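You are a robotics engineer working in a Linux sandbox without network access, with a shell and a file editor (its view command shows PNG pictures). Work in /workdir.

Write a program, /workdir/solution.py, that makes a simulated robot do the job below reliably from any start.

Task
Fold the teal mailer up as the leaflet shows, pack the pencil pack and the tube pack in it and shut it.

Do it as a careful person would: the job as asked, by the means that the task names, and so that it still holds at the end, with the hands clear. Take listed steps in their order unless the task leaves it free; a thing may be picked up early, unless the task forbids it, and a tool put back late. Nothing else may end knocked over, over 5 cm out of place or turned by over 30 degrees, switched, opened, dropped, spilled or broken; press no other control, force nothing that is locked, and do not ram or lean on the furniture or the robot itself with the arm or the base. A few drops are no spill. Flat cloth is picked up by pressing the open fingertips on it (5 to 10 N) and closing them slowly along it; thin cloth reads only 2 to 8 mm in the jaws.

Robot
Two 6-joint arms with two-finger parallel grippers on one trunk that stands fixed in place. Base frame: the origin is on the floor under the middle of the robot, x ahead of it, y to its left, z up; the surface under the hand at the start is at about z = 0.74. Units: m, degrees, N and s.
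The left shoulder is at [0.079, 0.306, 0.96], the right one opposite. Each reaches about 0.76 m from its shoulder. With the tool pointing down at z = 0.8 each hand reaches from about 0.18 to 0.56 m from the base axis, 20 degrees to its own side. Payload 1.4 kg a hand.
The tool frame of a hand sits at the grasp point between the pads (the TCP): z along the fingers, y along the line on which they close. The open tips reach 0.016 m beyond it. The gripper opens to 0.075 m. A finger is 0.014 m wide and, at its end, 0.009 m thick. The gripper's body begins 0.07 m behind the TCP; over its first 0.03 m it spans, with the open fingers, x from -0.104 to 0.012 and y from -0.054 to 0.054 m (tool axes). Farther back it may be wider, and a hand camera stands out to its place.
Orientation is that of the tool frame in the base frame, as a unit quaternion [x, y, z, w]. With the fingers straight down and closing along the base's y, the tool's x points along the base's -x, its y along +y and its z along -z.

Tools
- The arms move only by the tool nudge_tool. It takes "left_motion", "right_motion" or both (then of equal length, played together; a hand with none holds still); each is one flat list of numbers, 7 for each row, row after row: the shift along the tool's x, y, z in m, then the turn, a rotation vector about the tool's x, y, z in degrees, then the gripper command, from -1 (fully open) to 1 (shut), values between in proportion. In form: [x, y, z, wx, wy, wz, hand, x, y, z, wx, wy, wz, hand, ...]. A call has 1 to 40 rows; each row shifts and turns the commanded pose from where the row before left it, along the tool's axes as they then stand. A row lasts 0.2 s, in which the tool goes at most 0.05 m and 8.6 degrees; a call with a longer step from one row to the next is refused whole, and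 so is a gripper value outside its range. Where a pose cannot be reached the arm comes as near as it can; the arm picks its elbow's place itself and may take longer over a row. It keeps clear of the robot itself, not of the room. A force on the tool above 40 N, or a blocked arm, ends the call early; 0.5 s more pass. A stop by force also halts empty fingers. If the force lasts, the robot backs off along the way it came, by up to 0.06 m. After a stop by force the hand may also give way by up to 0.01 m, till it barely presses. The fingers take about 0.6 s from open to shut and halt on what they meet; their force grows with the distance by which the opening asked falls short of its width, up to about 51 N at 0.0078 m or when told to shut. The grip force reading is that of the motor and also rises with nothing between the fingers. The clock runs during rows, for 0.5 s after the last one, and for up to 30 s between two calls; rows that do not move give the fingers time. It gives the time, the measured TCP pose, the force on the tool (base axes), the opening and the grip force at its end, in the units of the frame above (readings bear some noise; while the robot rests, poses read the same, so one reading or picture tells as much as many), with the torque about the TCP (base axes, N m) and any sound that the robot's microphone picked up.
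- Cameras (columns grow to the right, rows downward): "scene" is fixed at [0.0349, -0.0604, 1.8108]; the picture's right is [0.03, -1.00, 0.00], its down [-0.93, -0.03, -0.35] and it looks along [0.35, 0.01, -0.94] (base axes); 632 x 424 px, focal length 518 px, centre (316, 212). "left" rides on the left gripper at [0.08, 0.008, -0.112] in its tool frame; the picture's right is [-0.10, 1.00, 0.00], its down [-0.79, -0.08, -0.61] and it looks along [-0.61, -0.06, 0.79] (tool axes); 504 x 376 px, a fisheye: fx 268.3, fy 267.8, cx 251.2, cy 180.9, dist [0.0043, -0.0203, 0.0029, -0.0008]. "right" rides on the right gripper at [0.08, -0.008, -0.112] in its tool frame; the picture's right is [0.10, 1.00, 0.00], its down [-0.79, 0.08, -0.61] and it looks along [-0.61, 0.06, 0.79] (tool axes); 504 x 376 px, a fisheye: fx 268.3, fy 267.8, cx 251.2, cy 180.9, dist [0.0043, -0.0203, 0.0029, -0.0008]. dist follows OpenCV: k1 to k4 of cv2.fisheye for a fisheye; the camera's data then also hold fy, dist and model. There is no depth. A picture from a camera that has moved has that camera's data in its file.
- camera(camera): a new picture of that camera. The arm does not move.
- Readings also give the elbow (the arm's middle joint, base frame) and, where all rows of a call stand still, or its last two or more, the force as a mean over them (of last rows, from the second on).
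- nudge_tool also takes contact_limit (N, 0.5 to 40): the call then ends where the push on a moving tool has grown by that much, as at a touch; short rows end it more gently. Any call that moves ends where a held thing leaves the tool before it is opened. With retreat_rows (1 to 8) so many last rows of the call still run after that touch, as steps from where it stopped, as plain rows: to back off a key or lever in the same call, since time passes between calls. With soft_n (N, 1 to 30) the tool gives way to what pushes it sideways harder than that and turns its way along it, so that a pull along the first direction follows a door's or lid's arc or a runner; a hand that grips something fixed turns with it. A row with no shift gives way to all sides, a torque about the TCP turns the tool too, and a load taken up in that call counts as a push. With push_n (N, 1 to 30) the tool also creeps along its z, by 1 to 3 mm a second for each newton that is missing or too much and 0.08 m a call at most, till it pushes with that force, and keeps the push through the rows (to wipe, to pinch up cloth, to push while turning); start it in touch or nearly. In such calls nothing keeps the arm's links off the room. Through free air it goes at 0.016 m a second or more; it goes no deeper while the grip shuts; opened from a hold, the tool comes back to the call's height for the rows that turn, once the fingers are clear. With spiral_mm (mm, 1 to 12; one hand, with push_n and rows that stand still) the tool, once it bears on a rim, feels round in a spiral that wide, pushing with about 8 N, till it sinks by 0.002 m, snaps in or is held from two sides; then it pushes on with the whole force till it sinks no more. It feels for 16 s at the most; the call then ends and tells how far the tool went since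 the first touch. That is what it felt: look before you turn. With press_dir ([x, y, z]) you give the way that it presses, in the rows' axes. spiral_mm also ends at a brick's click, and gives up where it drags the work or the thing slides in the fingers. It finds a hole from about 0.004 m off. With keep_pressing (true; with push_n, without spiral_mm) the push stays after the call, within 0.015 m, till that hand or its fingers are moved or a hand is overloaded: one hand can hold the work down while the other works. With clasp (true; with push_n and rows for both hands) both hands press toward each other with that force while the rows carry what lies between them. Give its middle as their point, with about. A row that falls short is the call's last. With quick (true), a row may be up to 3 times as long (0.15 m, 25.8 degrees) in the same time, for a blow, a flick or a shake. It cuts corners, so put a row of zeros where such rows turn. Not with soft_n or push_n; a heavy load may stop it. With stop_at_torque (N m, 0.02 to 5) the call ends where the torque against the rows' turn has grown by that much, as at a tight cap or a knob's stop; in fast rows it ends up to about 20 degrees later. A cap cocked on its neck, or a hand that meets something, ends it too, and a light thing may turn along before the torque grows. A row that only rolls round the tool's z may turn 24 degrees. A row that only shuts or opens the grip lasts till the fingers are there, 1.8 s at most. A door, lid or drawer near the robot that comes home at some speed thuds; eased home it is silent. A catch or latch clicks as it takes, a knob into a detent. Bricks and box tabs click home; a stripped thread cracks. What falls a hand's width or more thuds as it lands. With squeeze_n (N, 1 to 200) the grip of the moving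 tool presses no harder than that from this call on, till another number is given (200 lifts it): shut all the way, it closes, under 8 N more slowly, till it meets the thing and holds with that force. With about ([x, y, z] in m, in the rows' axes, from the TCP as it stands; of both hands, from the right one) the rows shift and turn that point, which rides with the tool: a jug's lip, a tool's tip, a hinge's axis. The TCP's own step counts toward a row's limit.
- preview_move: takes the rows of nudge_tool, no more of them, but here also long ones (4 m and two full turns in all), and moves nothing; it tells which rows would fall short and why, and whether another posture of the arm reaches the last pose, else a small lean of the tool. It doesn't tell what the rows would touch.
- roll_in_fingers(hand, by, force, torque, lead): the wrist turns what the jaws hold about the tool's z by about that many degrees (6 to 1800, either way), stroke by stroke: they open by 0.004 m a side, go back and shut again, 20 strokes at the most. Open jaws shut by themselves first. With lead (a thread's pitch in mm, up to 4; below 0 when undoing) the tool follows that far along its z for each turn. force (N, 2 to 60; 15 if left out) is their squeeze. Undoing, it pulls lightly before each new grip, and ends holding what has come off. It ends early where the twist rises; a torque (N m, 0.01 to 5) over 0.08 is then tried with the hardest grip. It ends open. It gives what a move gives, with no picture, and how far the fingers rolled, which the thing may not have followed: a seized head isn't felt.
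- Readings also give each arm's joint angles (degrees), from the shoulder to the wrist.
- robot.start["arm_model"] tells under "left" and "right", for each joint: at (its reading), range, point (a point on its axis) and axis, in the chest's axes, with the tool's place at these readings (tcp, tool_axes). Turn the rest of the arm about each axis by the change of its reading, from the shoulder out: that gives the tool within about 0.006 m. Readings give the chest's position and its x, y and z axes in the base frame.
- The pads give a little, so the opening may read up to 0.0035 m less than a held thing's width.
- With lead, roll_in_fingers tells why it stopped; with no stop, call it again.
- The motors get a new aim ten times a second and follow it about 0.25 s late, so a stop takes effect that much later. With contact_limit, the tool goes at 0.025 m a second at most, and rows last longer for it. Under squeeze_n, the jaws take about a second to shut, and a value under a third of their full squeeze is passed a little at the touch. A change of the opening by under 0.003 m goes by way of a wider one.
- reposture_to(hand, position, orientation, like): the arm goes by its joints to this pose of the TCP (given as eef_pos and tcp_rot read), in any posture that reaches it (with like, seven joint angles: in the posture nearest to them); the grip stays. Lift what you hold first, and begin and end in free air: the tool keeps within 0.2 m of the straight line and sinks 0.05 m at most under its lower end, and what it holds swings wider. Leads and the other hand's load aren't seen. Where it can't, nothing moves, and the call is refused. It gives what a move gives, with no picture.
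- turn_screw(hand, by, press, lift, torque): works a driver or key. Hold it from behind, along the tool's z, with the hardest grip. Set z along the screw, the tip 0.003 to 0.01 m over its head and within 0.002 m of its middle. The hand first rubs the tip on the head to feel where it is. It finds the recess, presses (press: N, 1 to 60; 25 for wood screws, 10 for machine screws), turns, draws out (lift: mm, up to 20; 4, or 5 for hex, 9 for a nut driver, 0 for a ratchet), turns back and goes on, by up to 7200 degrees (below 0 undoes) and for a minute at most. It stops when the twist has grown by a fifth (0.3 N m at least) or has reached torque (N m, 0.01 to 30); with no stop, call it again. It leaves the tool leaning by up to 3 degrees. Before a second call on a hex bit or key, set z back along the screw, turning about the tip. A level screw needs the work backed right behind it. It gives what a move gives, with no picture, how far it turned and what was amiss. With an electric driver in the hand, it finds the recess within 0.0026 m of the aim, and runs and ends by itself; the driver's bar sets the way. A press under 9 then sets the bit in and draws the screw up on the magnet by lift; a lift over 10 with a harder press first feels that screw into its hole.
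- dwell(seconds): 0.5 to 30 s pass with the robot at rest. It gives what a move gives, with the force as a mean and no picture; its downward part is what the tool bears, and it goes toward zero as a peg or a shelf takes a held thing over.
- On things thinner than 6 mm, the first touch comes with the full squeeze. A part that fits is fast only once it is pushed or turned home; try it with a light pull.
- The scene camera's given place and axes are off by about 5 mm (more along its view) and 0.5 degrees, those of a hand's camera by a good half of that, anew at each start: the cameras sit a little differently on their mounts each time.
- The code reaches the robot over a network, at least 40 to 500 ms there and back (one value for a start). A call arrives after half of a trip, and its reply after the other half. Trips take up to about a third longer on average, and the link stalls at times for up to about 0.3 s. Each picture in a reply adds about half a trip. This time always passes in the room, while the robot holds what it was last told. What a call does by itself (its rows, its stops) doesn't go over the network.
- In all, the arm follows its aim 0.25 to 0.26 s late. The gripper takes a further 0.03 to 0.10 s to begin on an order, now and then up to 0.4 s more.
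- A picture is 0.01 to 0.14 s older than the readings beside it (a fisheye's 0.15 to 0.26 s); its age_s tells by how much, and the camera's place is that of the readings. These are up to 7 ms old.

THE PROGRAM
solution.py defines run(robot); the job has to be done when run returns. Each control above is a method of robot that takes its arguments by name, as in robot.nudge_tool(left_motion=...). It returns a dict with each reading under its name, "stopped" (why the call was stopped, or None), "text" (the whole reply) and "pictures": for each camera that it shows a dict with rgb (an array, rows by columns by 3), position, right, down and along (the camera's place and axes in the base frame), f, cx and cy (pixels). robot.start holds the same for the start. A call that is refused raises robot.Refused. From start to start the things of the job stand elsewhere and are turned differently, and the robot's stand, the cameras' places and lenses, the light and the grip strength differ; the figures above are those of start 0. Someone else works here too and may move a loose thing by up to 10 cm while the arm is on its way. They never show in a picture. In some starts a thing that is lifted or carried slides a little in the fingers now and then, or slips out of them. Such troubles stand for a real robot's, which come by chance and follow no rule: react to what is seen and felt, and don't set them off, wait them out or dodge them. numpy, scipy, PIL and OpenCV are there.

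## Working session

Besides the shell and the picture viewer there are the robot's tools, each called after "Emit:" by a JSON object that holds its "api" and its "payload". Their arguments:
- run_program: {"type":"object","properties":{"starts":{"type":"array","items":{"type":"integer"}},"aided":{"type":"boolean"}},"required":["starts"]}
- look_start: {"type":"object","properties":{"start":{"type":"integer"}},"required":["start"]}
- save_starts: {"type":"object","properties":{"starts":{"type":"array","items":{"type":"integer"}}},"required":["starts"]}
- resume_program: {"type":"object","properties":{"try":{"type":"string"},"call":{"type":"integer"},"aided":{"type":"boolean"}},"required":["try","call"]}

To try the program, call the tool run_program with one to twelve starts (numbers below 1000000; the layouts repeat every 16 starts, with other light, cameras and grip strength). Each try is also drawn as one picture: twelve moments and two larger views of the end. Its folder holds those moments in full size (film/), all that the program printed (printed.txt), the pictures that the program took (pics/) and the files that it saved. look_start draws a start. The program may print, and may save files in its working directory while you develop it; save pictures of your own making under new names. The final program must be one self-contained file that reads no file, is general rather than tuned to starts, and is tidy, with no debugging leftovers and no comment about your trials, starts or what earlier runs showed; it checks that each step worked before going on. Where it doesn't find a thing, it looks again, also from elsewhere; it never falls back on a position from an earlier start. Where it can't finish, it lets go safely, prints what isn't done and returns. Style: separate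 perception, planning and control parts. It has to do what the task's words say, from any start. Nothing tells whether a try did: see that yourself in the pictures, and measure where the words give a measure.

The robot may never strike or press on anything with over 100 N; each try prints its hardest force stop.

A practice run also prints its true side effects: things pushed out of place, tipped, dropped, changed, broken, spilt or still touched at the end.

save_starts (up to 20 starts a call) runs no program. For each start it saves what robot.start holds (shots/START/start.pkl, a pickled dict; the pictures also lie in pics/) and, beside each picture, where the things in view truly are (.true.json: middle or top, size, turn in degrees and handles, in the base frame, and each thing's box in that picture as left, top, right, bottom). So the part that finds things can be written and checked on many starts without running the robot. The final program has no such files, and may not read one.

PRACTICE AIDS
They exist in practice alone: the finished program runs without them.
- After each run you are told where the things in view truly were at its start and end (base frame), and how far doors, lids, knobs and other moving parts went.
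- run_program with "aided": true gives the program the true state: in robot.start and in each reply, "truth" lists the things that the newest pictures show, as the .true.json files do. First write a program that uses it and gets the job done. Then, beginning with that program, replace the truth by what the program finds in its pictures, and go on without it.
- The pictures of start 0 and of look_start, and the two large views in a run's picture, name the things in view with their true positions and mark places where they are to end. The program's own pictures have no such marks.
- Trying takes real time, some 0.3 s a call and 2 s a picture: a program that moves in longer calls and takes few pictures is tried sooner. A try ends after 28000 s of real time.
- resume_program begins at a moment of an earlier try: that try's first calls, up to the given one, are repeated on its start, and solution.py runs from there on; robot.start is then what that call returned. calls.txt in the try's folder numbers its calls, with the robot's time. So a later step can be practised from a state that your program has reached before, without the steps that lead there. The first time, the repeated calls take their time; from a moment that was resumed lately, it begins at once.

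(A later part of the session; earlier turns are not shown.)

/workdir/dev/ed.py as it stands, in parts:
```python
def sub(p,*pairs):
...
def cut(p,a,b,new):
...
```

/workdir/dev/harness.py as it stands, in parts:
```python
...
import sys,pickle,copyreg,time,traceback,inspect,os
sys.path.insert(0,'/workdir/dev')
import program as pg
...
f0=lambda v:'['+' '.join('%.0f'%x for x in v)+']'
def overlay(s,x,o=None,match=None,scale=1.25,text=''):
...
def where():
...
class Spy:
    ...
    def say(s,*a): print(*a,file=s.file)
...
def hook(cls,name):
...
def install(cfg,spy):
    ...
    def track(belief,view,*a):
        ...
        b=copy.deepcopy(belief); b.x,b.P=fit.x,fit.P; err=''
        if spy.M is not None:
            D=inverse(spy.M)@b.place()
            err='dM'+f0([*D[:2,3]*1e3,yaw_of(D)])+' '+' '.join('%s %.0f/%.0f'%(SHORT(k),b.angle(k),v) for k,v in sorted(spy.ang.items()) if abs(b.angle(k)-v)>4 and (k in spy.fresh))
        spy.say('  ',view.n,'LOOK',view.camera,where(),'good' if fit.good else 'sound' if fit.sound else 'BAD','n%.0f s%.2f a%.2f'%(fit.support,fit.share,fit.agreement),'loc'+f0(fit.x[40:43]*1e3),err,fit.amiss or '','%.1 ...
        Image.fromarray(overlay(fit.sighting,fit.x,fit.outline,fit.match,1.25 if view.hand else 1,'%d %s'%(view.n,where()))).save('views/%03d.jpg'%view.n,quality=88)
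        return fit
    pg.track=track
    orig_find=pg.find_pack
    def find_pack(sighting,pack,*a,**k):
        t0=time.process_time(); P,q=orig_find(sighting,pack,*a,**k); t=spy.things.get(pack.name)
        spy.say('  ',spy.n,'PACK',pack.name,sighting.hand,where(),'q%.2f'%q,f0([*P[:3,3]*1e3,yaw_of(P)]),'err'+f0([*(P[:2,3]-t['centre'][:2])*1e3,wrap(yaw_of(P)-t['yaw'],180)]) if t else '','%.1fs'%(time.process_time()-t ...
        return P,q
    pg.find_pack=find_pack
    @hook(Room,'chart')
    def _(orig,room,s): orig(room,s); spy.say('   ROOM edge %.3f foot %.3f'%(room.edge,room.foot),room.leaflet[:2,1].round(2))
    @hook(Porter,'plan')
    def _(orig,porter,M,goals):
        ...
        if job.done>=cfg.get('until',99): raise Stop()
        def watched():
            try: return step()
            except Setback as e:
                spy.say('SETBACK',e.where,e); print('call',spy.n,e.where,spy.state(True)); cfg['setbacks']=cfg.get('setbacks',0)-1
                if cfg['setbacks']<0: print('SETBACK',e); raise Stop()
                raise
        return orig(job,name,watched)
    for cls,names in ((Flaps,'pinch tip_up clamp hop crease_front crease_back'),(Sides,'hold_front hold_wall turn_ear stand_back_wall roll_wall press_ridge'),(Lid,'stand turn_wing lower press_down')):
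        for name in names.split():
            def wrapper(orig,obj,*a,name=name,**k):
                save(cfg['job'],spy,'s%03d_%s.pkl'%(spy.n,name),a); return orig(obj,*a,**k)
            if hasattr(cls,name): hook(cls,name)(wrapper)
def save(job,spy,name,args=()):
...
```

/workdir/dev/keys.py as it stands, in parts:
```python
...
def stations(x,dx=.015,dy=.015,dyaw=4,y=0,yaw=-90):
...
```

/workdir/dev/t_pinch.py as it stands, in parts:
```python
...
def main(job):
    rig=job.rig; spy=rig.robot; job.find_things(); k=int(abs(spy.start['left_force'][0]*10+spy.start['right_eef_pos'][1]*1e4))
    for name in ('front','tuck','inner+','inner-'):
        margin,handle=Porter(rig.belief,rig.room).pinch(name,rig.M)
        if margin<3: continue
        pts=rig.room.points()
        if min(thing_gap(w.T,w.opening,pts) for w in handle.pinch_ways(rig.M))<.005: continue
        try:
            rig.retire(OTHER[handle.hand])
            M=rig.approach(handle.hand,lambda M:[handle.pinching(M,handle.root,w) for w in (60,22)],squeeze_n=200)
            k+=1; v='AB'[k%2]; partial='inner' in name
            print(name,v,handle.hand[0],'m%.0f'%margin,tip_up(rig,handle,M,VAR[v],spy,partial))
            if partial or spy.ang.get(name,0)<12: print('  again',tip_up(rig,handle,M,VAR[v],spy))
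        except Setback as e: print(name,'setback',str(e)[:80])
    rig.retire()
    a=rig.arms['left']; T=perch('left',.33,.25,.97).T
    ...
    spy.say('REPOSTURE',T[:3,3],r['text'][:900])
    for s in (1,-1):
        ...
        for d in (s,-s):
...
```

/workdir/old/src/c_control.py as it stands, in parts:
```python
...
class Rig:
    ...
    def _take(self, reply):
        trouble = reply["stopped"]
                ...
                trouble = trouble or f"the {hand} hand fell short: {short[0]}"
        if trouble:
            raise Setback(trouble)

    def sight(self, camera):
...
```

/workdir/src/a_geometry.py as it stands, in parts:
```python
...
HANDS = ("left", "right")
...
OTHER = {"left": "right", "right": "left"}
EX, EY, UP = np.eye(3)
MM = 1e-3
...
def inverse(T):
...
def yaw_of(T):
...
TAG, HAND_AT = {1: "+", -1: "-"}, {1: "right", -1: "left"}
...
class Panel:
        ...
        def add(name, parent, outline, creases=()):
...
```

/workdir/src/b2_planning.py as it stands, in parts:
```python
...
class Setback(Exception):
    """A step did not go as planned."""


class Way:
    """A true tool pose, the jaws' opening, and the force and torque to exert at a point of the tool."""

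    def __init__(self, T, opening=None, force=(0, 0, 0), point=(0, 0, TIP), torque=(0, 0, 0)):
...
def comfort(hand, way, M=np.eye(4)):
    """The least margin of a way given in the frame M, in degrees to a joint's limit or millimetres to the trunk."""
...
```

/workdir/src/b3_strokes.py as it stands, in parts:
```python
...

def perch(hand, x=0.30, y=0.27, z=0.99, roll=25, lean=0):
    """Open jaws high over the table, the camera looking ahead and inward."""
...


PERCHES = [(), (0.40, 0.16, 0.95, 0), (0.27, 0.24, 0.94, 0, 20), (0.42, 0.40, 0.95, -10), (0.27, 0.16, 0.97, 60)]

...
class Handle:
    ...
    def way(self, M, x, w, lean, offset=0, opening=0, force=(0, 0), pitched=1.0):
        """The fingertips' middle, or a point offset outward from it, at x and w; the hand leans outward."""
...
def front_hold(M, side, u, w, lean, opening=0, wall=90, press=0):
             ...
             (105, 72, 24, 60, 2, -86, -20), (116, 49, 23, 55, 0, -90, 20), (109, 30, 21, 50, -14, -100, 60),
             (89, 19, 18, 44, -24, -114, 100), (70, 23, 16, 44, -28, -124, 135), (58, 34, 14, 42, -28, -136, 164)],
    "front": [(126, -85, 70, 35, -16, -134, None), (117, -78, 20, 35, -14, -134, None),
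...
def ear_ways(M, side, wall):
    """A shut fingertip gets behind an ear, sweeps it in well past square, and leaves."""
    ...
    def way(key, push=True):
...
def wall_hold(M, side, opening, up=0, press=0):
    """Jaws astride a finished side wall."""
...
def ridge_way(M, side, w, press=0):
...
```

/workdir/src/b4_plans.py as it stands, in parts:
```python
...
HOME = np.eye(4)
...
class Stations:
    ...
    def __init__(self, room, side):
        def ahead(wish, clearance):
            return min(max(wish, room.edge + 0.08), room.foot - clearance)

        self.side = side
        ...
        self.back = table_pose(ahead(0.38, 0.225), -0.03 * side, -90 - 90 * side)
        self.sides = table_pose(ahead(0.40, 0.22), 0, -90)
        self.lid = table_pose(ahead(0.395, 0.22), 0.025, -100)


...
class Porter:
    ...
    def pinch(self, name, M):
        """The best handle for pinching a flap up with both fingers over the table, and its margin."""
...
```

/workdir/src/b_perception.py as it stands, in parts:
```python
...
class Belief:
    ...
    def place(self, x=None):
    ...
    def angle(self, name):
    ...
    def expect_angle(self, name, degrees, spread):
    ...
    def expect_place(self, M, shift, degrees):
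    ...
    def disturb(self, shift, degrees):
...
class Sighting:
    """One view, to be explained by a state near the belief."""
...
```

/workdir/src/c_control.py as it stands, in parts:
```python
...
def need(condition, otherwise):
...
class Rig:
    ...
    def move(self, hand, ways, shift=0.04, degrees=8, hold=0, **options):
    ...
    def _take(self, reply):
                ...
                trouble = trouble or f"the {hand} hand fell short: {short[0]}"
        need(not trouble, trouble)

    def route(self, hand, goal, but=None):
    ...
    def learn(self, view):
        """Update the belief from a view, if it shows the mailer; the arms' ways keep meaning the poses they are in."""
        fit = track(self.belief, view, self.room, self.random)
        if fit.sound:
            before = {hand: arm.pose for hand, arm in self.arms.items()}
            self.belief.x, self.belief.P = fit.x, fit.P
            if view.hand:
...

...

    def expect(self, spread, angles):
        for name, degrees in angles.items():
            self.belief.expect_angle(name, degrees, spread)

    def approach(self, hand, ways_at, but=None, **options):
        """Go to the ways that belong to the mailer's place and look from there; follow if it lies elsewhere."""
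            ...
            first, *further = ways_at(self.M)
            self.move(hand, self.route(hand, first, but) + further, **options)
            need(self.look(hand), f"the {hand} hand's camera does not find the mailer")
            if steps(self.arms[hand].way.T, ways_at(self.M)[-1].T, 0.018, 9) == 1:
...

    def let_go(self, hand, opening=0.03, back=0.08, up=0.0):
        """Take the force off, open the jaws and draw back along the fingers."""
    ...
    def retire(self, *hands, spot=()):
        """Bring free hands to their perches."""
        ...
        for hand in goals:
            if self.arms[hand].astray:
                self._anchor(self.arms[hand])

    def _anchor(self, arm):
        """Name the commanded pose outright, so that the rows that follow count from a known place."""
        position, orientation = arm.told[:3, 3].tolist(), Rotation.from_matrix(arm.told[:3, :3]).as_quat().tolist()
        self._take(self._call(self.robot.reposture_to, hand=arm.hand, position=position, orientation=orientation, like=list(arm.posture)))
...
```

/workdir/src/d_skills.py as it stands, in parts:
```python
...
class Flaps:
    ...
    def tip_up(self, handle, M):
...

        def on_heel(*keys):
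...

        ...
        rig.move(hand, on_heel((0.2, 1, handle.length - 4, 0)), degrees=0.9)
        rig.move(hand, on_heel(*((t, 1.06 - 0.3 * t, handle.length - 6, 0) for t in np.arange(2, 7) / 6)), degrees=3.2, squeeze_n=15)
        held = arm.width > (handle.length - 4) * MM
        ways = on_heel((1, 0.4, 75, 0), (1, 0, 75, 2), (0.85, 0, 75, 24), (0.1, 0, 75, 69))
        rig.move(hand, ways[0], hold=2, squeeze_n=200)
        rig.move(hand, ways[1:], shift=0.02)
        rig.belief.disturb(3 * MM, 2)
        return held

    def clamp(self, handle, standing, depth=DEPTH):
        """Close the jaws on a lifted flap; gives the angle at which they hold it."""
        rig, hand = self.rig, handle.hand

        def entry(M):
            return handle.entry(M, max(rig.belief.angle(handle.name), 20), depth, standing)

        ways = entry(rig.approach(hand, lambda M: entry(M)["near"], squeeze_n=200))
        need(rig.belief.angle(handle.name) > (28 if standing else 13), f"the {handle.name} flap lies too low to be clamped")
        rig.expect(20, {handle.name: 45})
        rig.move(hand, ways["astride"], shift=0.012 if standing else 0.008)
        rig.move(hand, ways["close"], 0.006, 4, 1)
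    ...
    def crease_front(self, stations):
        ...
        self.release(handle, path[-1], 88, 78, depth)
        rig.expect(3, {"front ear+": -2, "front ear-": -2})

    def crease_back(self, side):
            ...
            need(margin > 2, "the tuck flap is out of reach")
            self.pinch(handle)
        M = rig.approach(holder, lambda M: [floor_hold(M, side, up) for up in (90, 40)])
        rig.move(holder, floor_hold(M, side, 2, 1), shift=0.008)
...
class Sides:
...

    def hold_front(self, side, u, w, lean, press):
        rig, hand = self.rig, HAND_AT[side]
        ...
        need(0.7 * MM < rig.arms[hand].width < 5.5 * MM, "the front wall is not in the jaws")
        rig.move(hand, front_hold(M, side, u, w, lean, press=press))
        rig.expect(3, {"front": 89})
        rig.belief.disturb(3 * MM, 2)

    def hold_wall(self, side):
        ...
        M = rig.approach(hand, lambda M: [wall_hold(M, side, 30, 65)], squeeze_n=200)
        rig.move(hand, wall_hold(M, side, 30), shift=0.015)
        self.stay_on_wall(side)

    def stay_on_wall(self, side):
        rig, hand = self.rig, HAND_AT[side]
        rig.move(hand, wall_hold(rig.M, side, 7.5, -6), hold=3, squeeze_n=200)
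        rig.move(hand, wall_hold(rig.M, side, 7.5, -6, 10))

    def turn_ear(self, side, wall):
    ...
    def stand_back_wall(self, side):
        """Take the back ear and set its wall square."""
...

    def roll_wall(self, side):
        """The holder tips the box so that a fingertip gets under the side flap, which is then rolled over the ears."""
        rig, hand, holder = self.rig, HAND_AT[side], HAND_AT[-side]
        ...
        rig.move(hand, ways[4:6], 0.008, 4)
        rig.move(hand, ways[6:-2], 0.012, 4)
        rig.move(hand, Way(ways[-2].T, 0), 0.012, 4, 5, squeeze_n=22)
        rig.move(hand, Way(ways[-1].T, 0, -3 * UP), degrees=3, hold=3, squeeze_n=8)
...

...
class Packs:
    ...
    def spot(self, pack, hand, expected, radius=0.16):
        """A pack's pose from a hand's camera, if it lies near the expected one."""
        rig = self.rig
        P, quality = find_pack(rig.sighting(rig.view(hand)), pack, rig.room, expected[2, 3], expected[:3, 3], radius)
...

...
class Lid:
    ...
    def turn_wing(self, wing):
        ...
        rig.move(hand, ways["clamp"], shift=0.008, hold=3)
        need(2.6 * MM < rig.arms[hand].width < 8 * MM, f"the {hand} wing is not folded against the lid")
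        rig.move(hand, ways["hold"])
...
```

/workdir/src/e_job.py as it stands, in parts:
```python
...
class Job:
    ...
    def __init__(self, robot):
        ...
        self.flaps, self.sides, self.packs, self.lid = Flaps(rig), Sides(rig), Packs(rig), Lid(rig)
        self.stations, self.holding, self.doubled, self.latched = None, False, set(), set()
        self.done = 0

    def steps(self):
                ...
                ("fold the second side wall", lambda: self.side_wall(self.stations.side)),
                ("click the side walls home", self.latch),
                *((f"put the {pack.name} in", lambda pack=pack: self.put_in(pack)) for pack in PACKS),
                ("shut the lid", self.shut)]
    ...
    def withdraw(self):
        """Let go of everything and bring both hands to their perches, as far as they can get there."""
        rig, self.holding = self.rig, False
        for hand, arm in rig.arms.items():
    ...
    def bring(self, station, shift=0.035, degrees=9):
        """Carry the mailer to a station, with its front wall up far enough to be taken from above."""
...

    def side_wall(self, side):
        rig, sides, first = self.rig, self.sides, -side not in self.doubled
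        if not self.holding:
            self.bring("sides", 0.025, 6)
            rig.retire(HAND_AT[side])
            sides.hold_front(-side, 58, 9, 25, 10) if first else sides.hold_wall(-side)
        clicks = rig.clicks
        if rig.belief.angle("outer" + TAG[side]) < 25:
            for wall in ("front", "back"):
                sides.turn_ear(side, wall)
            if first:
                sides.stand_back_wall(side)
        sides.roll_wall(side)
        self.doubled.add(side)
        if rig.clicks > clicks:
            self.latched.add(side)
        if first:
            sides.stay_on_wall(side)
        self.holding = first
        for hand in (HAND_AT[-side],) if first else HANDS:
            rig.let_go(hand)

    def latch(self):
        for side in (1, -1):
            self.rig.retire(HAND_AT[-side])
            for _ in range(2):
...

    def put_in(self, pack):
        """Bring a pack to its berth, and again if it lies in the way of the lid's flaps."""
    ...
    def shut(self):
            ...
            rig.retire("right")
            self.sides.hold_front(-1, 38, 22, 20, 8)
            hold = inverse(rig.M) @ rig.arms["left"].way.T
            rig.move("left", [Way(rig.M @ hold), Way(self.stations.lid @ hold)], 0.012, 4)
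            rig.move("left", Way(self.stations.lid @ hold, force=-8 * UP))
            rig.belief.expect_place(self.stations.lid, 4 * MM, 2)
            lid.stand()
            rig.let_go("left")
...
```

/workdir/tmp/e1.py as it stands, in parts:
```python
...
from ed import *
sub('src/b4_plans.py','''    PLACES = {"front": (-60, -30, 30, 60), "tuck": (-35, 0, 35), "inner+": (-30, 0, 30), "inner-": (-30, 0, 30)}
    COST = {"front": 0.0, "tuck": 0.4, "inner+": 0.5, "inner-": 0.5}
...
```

```bash
cd /workdir; cat > tmp/e2.py <<'E'
import sys; sys.path.insert(0,'/workdir/dev')
from ed import *
sub('src/b3_strokes.py','def perch(hand, x=0.30, y=0.27, z=0.99, roll=25, lean=0):','def perch(hand, x=0.30, y=0.39, z=0.99, roll=35, lean=0):',
 'PERCHES = [(), (0.40','PERCHES = [(0.30, 0.27, 0.99, 25), (0.40',
 '(89, 19, 18, 44, -24, -114, 100), (70, 23, 16, 44, -28, -124, 135), (58, 34, 14, 42, -28, -136, 164)]',
 '(89, 19, 18, 44, -24, -114, 100), (68, 24, 16, 38, -24, -134, 135), (54, 35, 14, 26, -23, -153, 164)]')
sub('src/b4_plans.py','''        def ahead(wish, clearance):
            return min(max(wish, room.edge + 0.08), room.foot - clearance)
''','''        def ahead(wish, clearance, support=0.08):
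            return min(max(wish, room.edge + support), room.foot - clearance)
''','ahead(0.40, 0.22), 0, -90','ahead(0.375, 0.22, 0.066), 0, -90')
sub('src/b2_planning.py','''    """A step did not go as planned."""
''','''    """A step did not go as planned."""


class Slip(Setback):
    """A held thing left the jaws."""
''')
sub('src/c_control.py','''        need(not trouble, trouble)
''','''        if trouble:
            raise (Slip if "left the tool" in trouble else Setback)(trouble)
''','''            self.move(hand, self.route(hand, first, but) + further, **options)
''','''            self.move(hand, self.route(hand, first, but), **options) if self.arms[hand].astray else None
            self._anchor(hand)
            self.move(hand, self.route(hand, first, but) + further, **options)
''','''            if self.arms[hand].astray:
                self._anchor(self.arms[hand])

    def _anchor(self, arm):
        """Name the commanded pose outright, so that the rows that follow count from a known place."""
''','''            self._anchor(hand)

    def _anchor(self, hand):
        """After a stop, name the commanded pose outright, so that the rows that follow count from a known place."""
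        arm = self.arms[hand]
        if not arm.astray:
            return
''')
sub('src/c_control.py','''            self.move(hand, self.route(hand, first, but), **options) if self.arms[hand].astray else None
            self._anchor(hand)
''','''            if self.arms[hand].astray:
                self.move(hand, self.route(hand, first, but), **options)
                self._anchor(hand)
''')
sub('src/d_skills.py','''        rig.move(hand, on_heel(*((t, 1.06 - 0.3 * t, handle.length - 6, 0) for t in np.arange(2, 7) / 6)), degrees=3.2, squeeze_n=15)
        held = arm.width > (handle.length - 4) * MM
        ways = on_heel((1, 0.4, 75, 0), (1, 0, 75, 2), (0.85, 0, 75, 24), (0.1, 0, 75, 69))
''','''        held = False
        with contextlib.suppress(Slip):
            rig.move(hand, on_heel(*((t, 1.06 - 0.3 * t, handle.length - 6, 0) for t in np.arange(2, 7) / 6)), degrees=3.2, squeeze_n=15)
            held = arm.width > (handle.length - 4) * MM
        ways = on_heel((1, 0.4 * held, 75, 0), (1, 0, 75, 2), (0.85, 0, 75, 24), (0.1, 0, 75, 69))
''','''        rig.expect(3, {"front ear+": -2, "front ear-": -2})
''','''        rig.expect(5, {name: min(rig.belief.angle(name), 12) for name in ("front ear+", "front ear-")})
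''','''            self.pinch(handle)
        M = rig.approach(holder''','''            rig.retire(OTHER[handle.hand])
            self.pinch(handle)
        rig.retire(hand)
        M = rig.approach(holder''',
'''    def hold_front(self, side, u, w, lean, press):''','''    def hold_front(self, side, u, w, lean):''',
'''        rig.move(hand, front_hold(M, side, u, w, lean, press=press))
        rig.expect(3, {"front": 89})
        rig.belief.disturb(3 * MM, 2)
''','''        rig.expect(3, {"front": 89})
''','''        rig.move(hand, wall_hold(M, side, 30), shift=0.015)
        self.stay_on_wall(side)

    def stay_on_wall(self, side):
        rig, hand = self.rig, HAND_AT[side]
        rig.move(hand, wall_hold(rig.M, side, 7.5, -6), hold=3, squeeze_n=200)
        rig.move(hand, wall_hold(rig.M, side, 7.5, -6, 10))
''','''        rig.move(hand, wall_hold(M, side, 30, -6), shift=0.015)
        rig.move(hand, wall_hold(M, side, 7.5, -6), hold=3)
        need(6 * MM < rig.arms[hand].width < 13 * MM, "the side wall is not in the jaws")

    def pin(self, side, station, press):
        """Slide the held mailer to a station and press it on the table there."""
        rig, hand = self.rig, HAND_AT[side]
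        T = station @ inverse(rig.M) @ rig.arms[hand].way.T
        rig.move(hand, [Way(T), Way(T, force=-press * UP)], 0.012, 4)
        rig.belief.expect_place(station, 6 * MM, 3)
''','''    def roll_wall(self, side):
        """The holder tips the box so that a fingertip gets under the side flap, which is then rolled over the ears."""''',
'''    def roll_wall(self, side, last):
        """The holder tips the box so that a fingertip gets under the side flap, which is then rolled over the ears."""''',
'''        rig.move(hand, ways[6:-2], 0.012, 4)
''','''        if last:
            rig.let_go(holder)
            rig.retire(holder)
        rig.move(hand, ways[6:-2], 0.012, 4)
''','''        rig.belief.disturb(3 * MM, 2)

    def press_ridge(self, side):
        """Press on a side wall till its tab clicks into the floor; tells whether it did."""
        rig, hand, clicks = self.rig, HAND_AT[side], self.rig.clicks
        M = rig.approach(hand, lambda M: [ridge_way(M, side, 105)])
        rig.move(hand, ridge_way(M, side, 66), shift=0.015)
        for press in (6, 13, 19):
            rig.move(hand, ridge_way(M, side, 62, press))
            if rig.clicks > clicks:
                break
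        rig.move(hand, [ridge_way(M, side, 64), ridge_way(M, side, 105)], shift=0.015)
        return rig.clicks > clicks
''','''        rig.belief.disturb(4 * MM, 3)
        rig.let_go(hand)

    def stands(self, side):
        """Look whether a rolled side wall has stayed shut or has sprung open."""
        rig, hand = self.rig, HAND_AT[side]
        creases = [name + TAG[side] for name in ("outer", "top", "inner")]
        rig.move(hand, rig.route(hand, ridge_way(rig.M, side, 115)))
        return rig.choose(hand, {}, dict(zip(creases, (50, 38, 66)))) == 0

    def press_ridge(self, side):
        """Press on a side wall till its tab clicks into the floor."""
        rig, hand, clicks = self.rig, HAND_AT[side], self.rig.clicks
        rig.move(hand, ridge_way(rig.M, side, 66), shift=0.015)
        for press in (6, 13, 19):
            rig.move(hand, ridge_way(rig.M, side, 62, press))
            if rig.clicks > clicks:
                break
        rig.move(hand, [ridge_way(rig.M, side, 64), ridge_way(rig.M, side, 115)], shift=0.015)
''','need(2.6 * MM < rig.arms[hand].width < 8 * MM, f"the {hand} wing is not folded against the lid")','need(0.7 * MM < rig.arms[hand].width < 8 * MM, f"the {hand} wing and the lid are not in the jaws")')
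sub('src/c_control.py','''        fit = track(self.belief, view, self.room, self.random)
        if fit.sound:
''','''        return self.adopt(track(self.belief, view, self.room, self.random), view)

    def adopt(self, fit, view):
        if fit.sound:
''','''        """Update the belief from a view, if it shows the mailer; the arms' ways keep meaning the poses they are in."""
        return self.adopt(track(self.belief, view, self.room, self.random), view)

    def adopt(self, fit, view):
''','''        return self.adopt(track(self.belief, view, self.room, self.random), view)

    def adopt(self, fit, view):
        """Update the belief from a fit, if it shows the mailer; the arms' ways keep meaning the poses they are in."""
''','''    def expect(self, spread, angles):
''','''    def choose(self, hand, *guesses):
        """Look, and tell which of these guesses at some creases explains the picture best."""
        view, fits = self.view(hand), []
        for angles in guesses:
            belief = copy.deepcopy(self.belief)
            for name, degrees in angles.items():
                belief.expect_angle(name, degrees, 8)
            fits.append(Sighting(belief, view, self.room).fit(self.random))
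        best = max(fits, key=lambda fit: fit.merit)
        need(self.adopt(best, view), f"the {hand} hand's camera does not find the mailer")
        return fits.index(best)

    def expect(self, spread, angles):
''')
cut('src/e_job.py','    def side_wall(self, side):','    def put_in(self, pack):','''    def side_wall(self, side):
        """Turn the ears in, roll the side flap over them, and press it till it clicks home."""
        rig, sides, last = self.rig, self.sides, -side in self.standing
        if rig.belief.angle("outer" + TAG[side]) < 80:
            self.bring("sides", 0.06, 15)
            rig.retire(HAND_AT[side])
            sides.hold_wall(-side) if last else sides.hold_front(-side, 58, 9, 25)
            sides.pin(-side, self.stations.sides, 10)
            if rig.belief.angle("outer" + TAG[side]) < 25:
                for wall in ("front", "back"):
                    sides.turn_ear(side, wall)
            if not last:
                sides.stand_back_wall(side)
            self.clicks = rig.clicks
            sides.roll_wall(side, last)
        for attempt in range(3):
            need(sides.stands(side), "the side wall has sprung open")
            if attempt and rig.clicks > self.clicks:
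                break
            sides.press_ridge(side)
        self.standing.add(side)
        if not last and rig.arms[HAND_AT[-side]].way.opening < 10 * MM:
            rig.let_go(HAND_AT[-side])

''')
sub('src/e_job.py','''        self.stations, self.holding, self.doubled, self.latched = None, False, set(), set()
        self.done = 0
''','''        self.stations, self.standing, self.clicks, self.done = None, set(), 0, 0
''','''                ("click the side walls home", self.latch),
''','','rig, self.holding = self.rig, False','rig = self.rig','''            self.sides.hold_front(-1, 38, 22, 20, 8)
            hold = inverse(rig.M) @ rig.arms["left"].way.T
            rig.move("left", [Way(rig.M @ hold), Way(self.stations.lid @ hold)], 0.012, 4)
            rig.move("left", Way(self.stations.lid @ hold, force=-8 * UP))
            rig.belief.expect_place(self.stations.lid, 4 * MM, 2)
''','''            self.sides.hold_front(-1, 38, 22, 20)
            self.sides.pin(-1, self.stations.lid, 8)
''')
sub('dev/harness.py','''    orig_find=pg.find_pack
''','''    @hook(Rig,'choose')
    def _(orig,rig,hand,*g):
        merits=[]; f=Sighting.fit
        def fit(s,r): x=f(s,r); merits.append(x); return x
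        Sighting.fit=fit
        try: k=orig(rig,hand,*g); return k
        finally:
            Sighting.fit=f; best=max(merits,key=lambda x:x.merit); D=inverse(spy.M)@rig.M
            spy.say('  ',spy.n,'CHOOSE',hand,where(),[round(x.merit) for x in merits],'n%.0f s%.2f a%.2f'%(best.support,best.share,best.agreement),'dM'+f0([*D[:2,3]*1e3,yaw_of(D)]))
            Image.fromarray(overlay(best.sighting,best.x,best.outline,best.match,1.25,'%d %s'%(spy.n,where()))).save('views/%03d.jpg'%spy.n,quality=88)
    orig_find=pg.find_pack
''',"'hold_front hold_wall turn_ear","'hold_front hold_wall pin turn_ear")
E
python tmp/e2.py && dev/mk.sh "setbacks=2" && grep -n "def front_hold" -A2 src/b3_strokes.py; python - <<'E'
import sys; sys.path.insert(0,'/workdir/dev')
from keys import *
S=stations(.375,.012,.012,3)
for wall in ('front','back'):
    print([round(min(comfort('right',w,M) for M in S)) for w in sum(ear_ways(HOME,1,wall).values(),[])])
print([round(comfort(h,perch(h))) for h in HANDS], [round(min(comfort('right',ridge_way(HOME,1,115),M) for M in S))])
E
```

```text
2322 lines
115:def front_hold(M, side, u, w, lean, opening=0, wall=90, press=0):
116-    return at(M, (u, -51.5 - 50 * cosd(wall), w), aim(lean, 0, 0), side, opening, (0, 0, -press))
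117-
[15, 15, 23, 29, 30, 28, 28, 28, 30, 30, 35]
[25, 20, 27, 28, 33, 39, 32, 34, 22, 34, 32, 39, 39]
[10, 10] [53]
```

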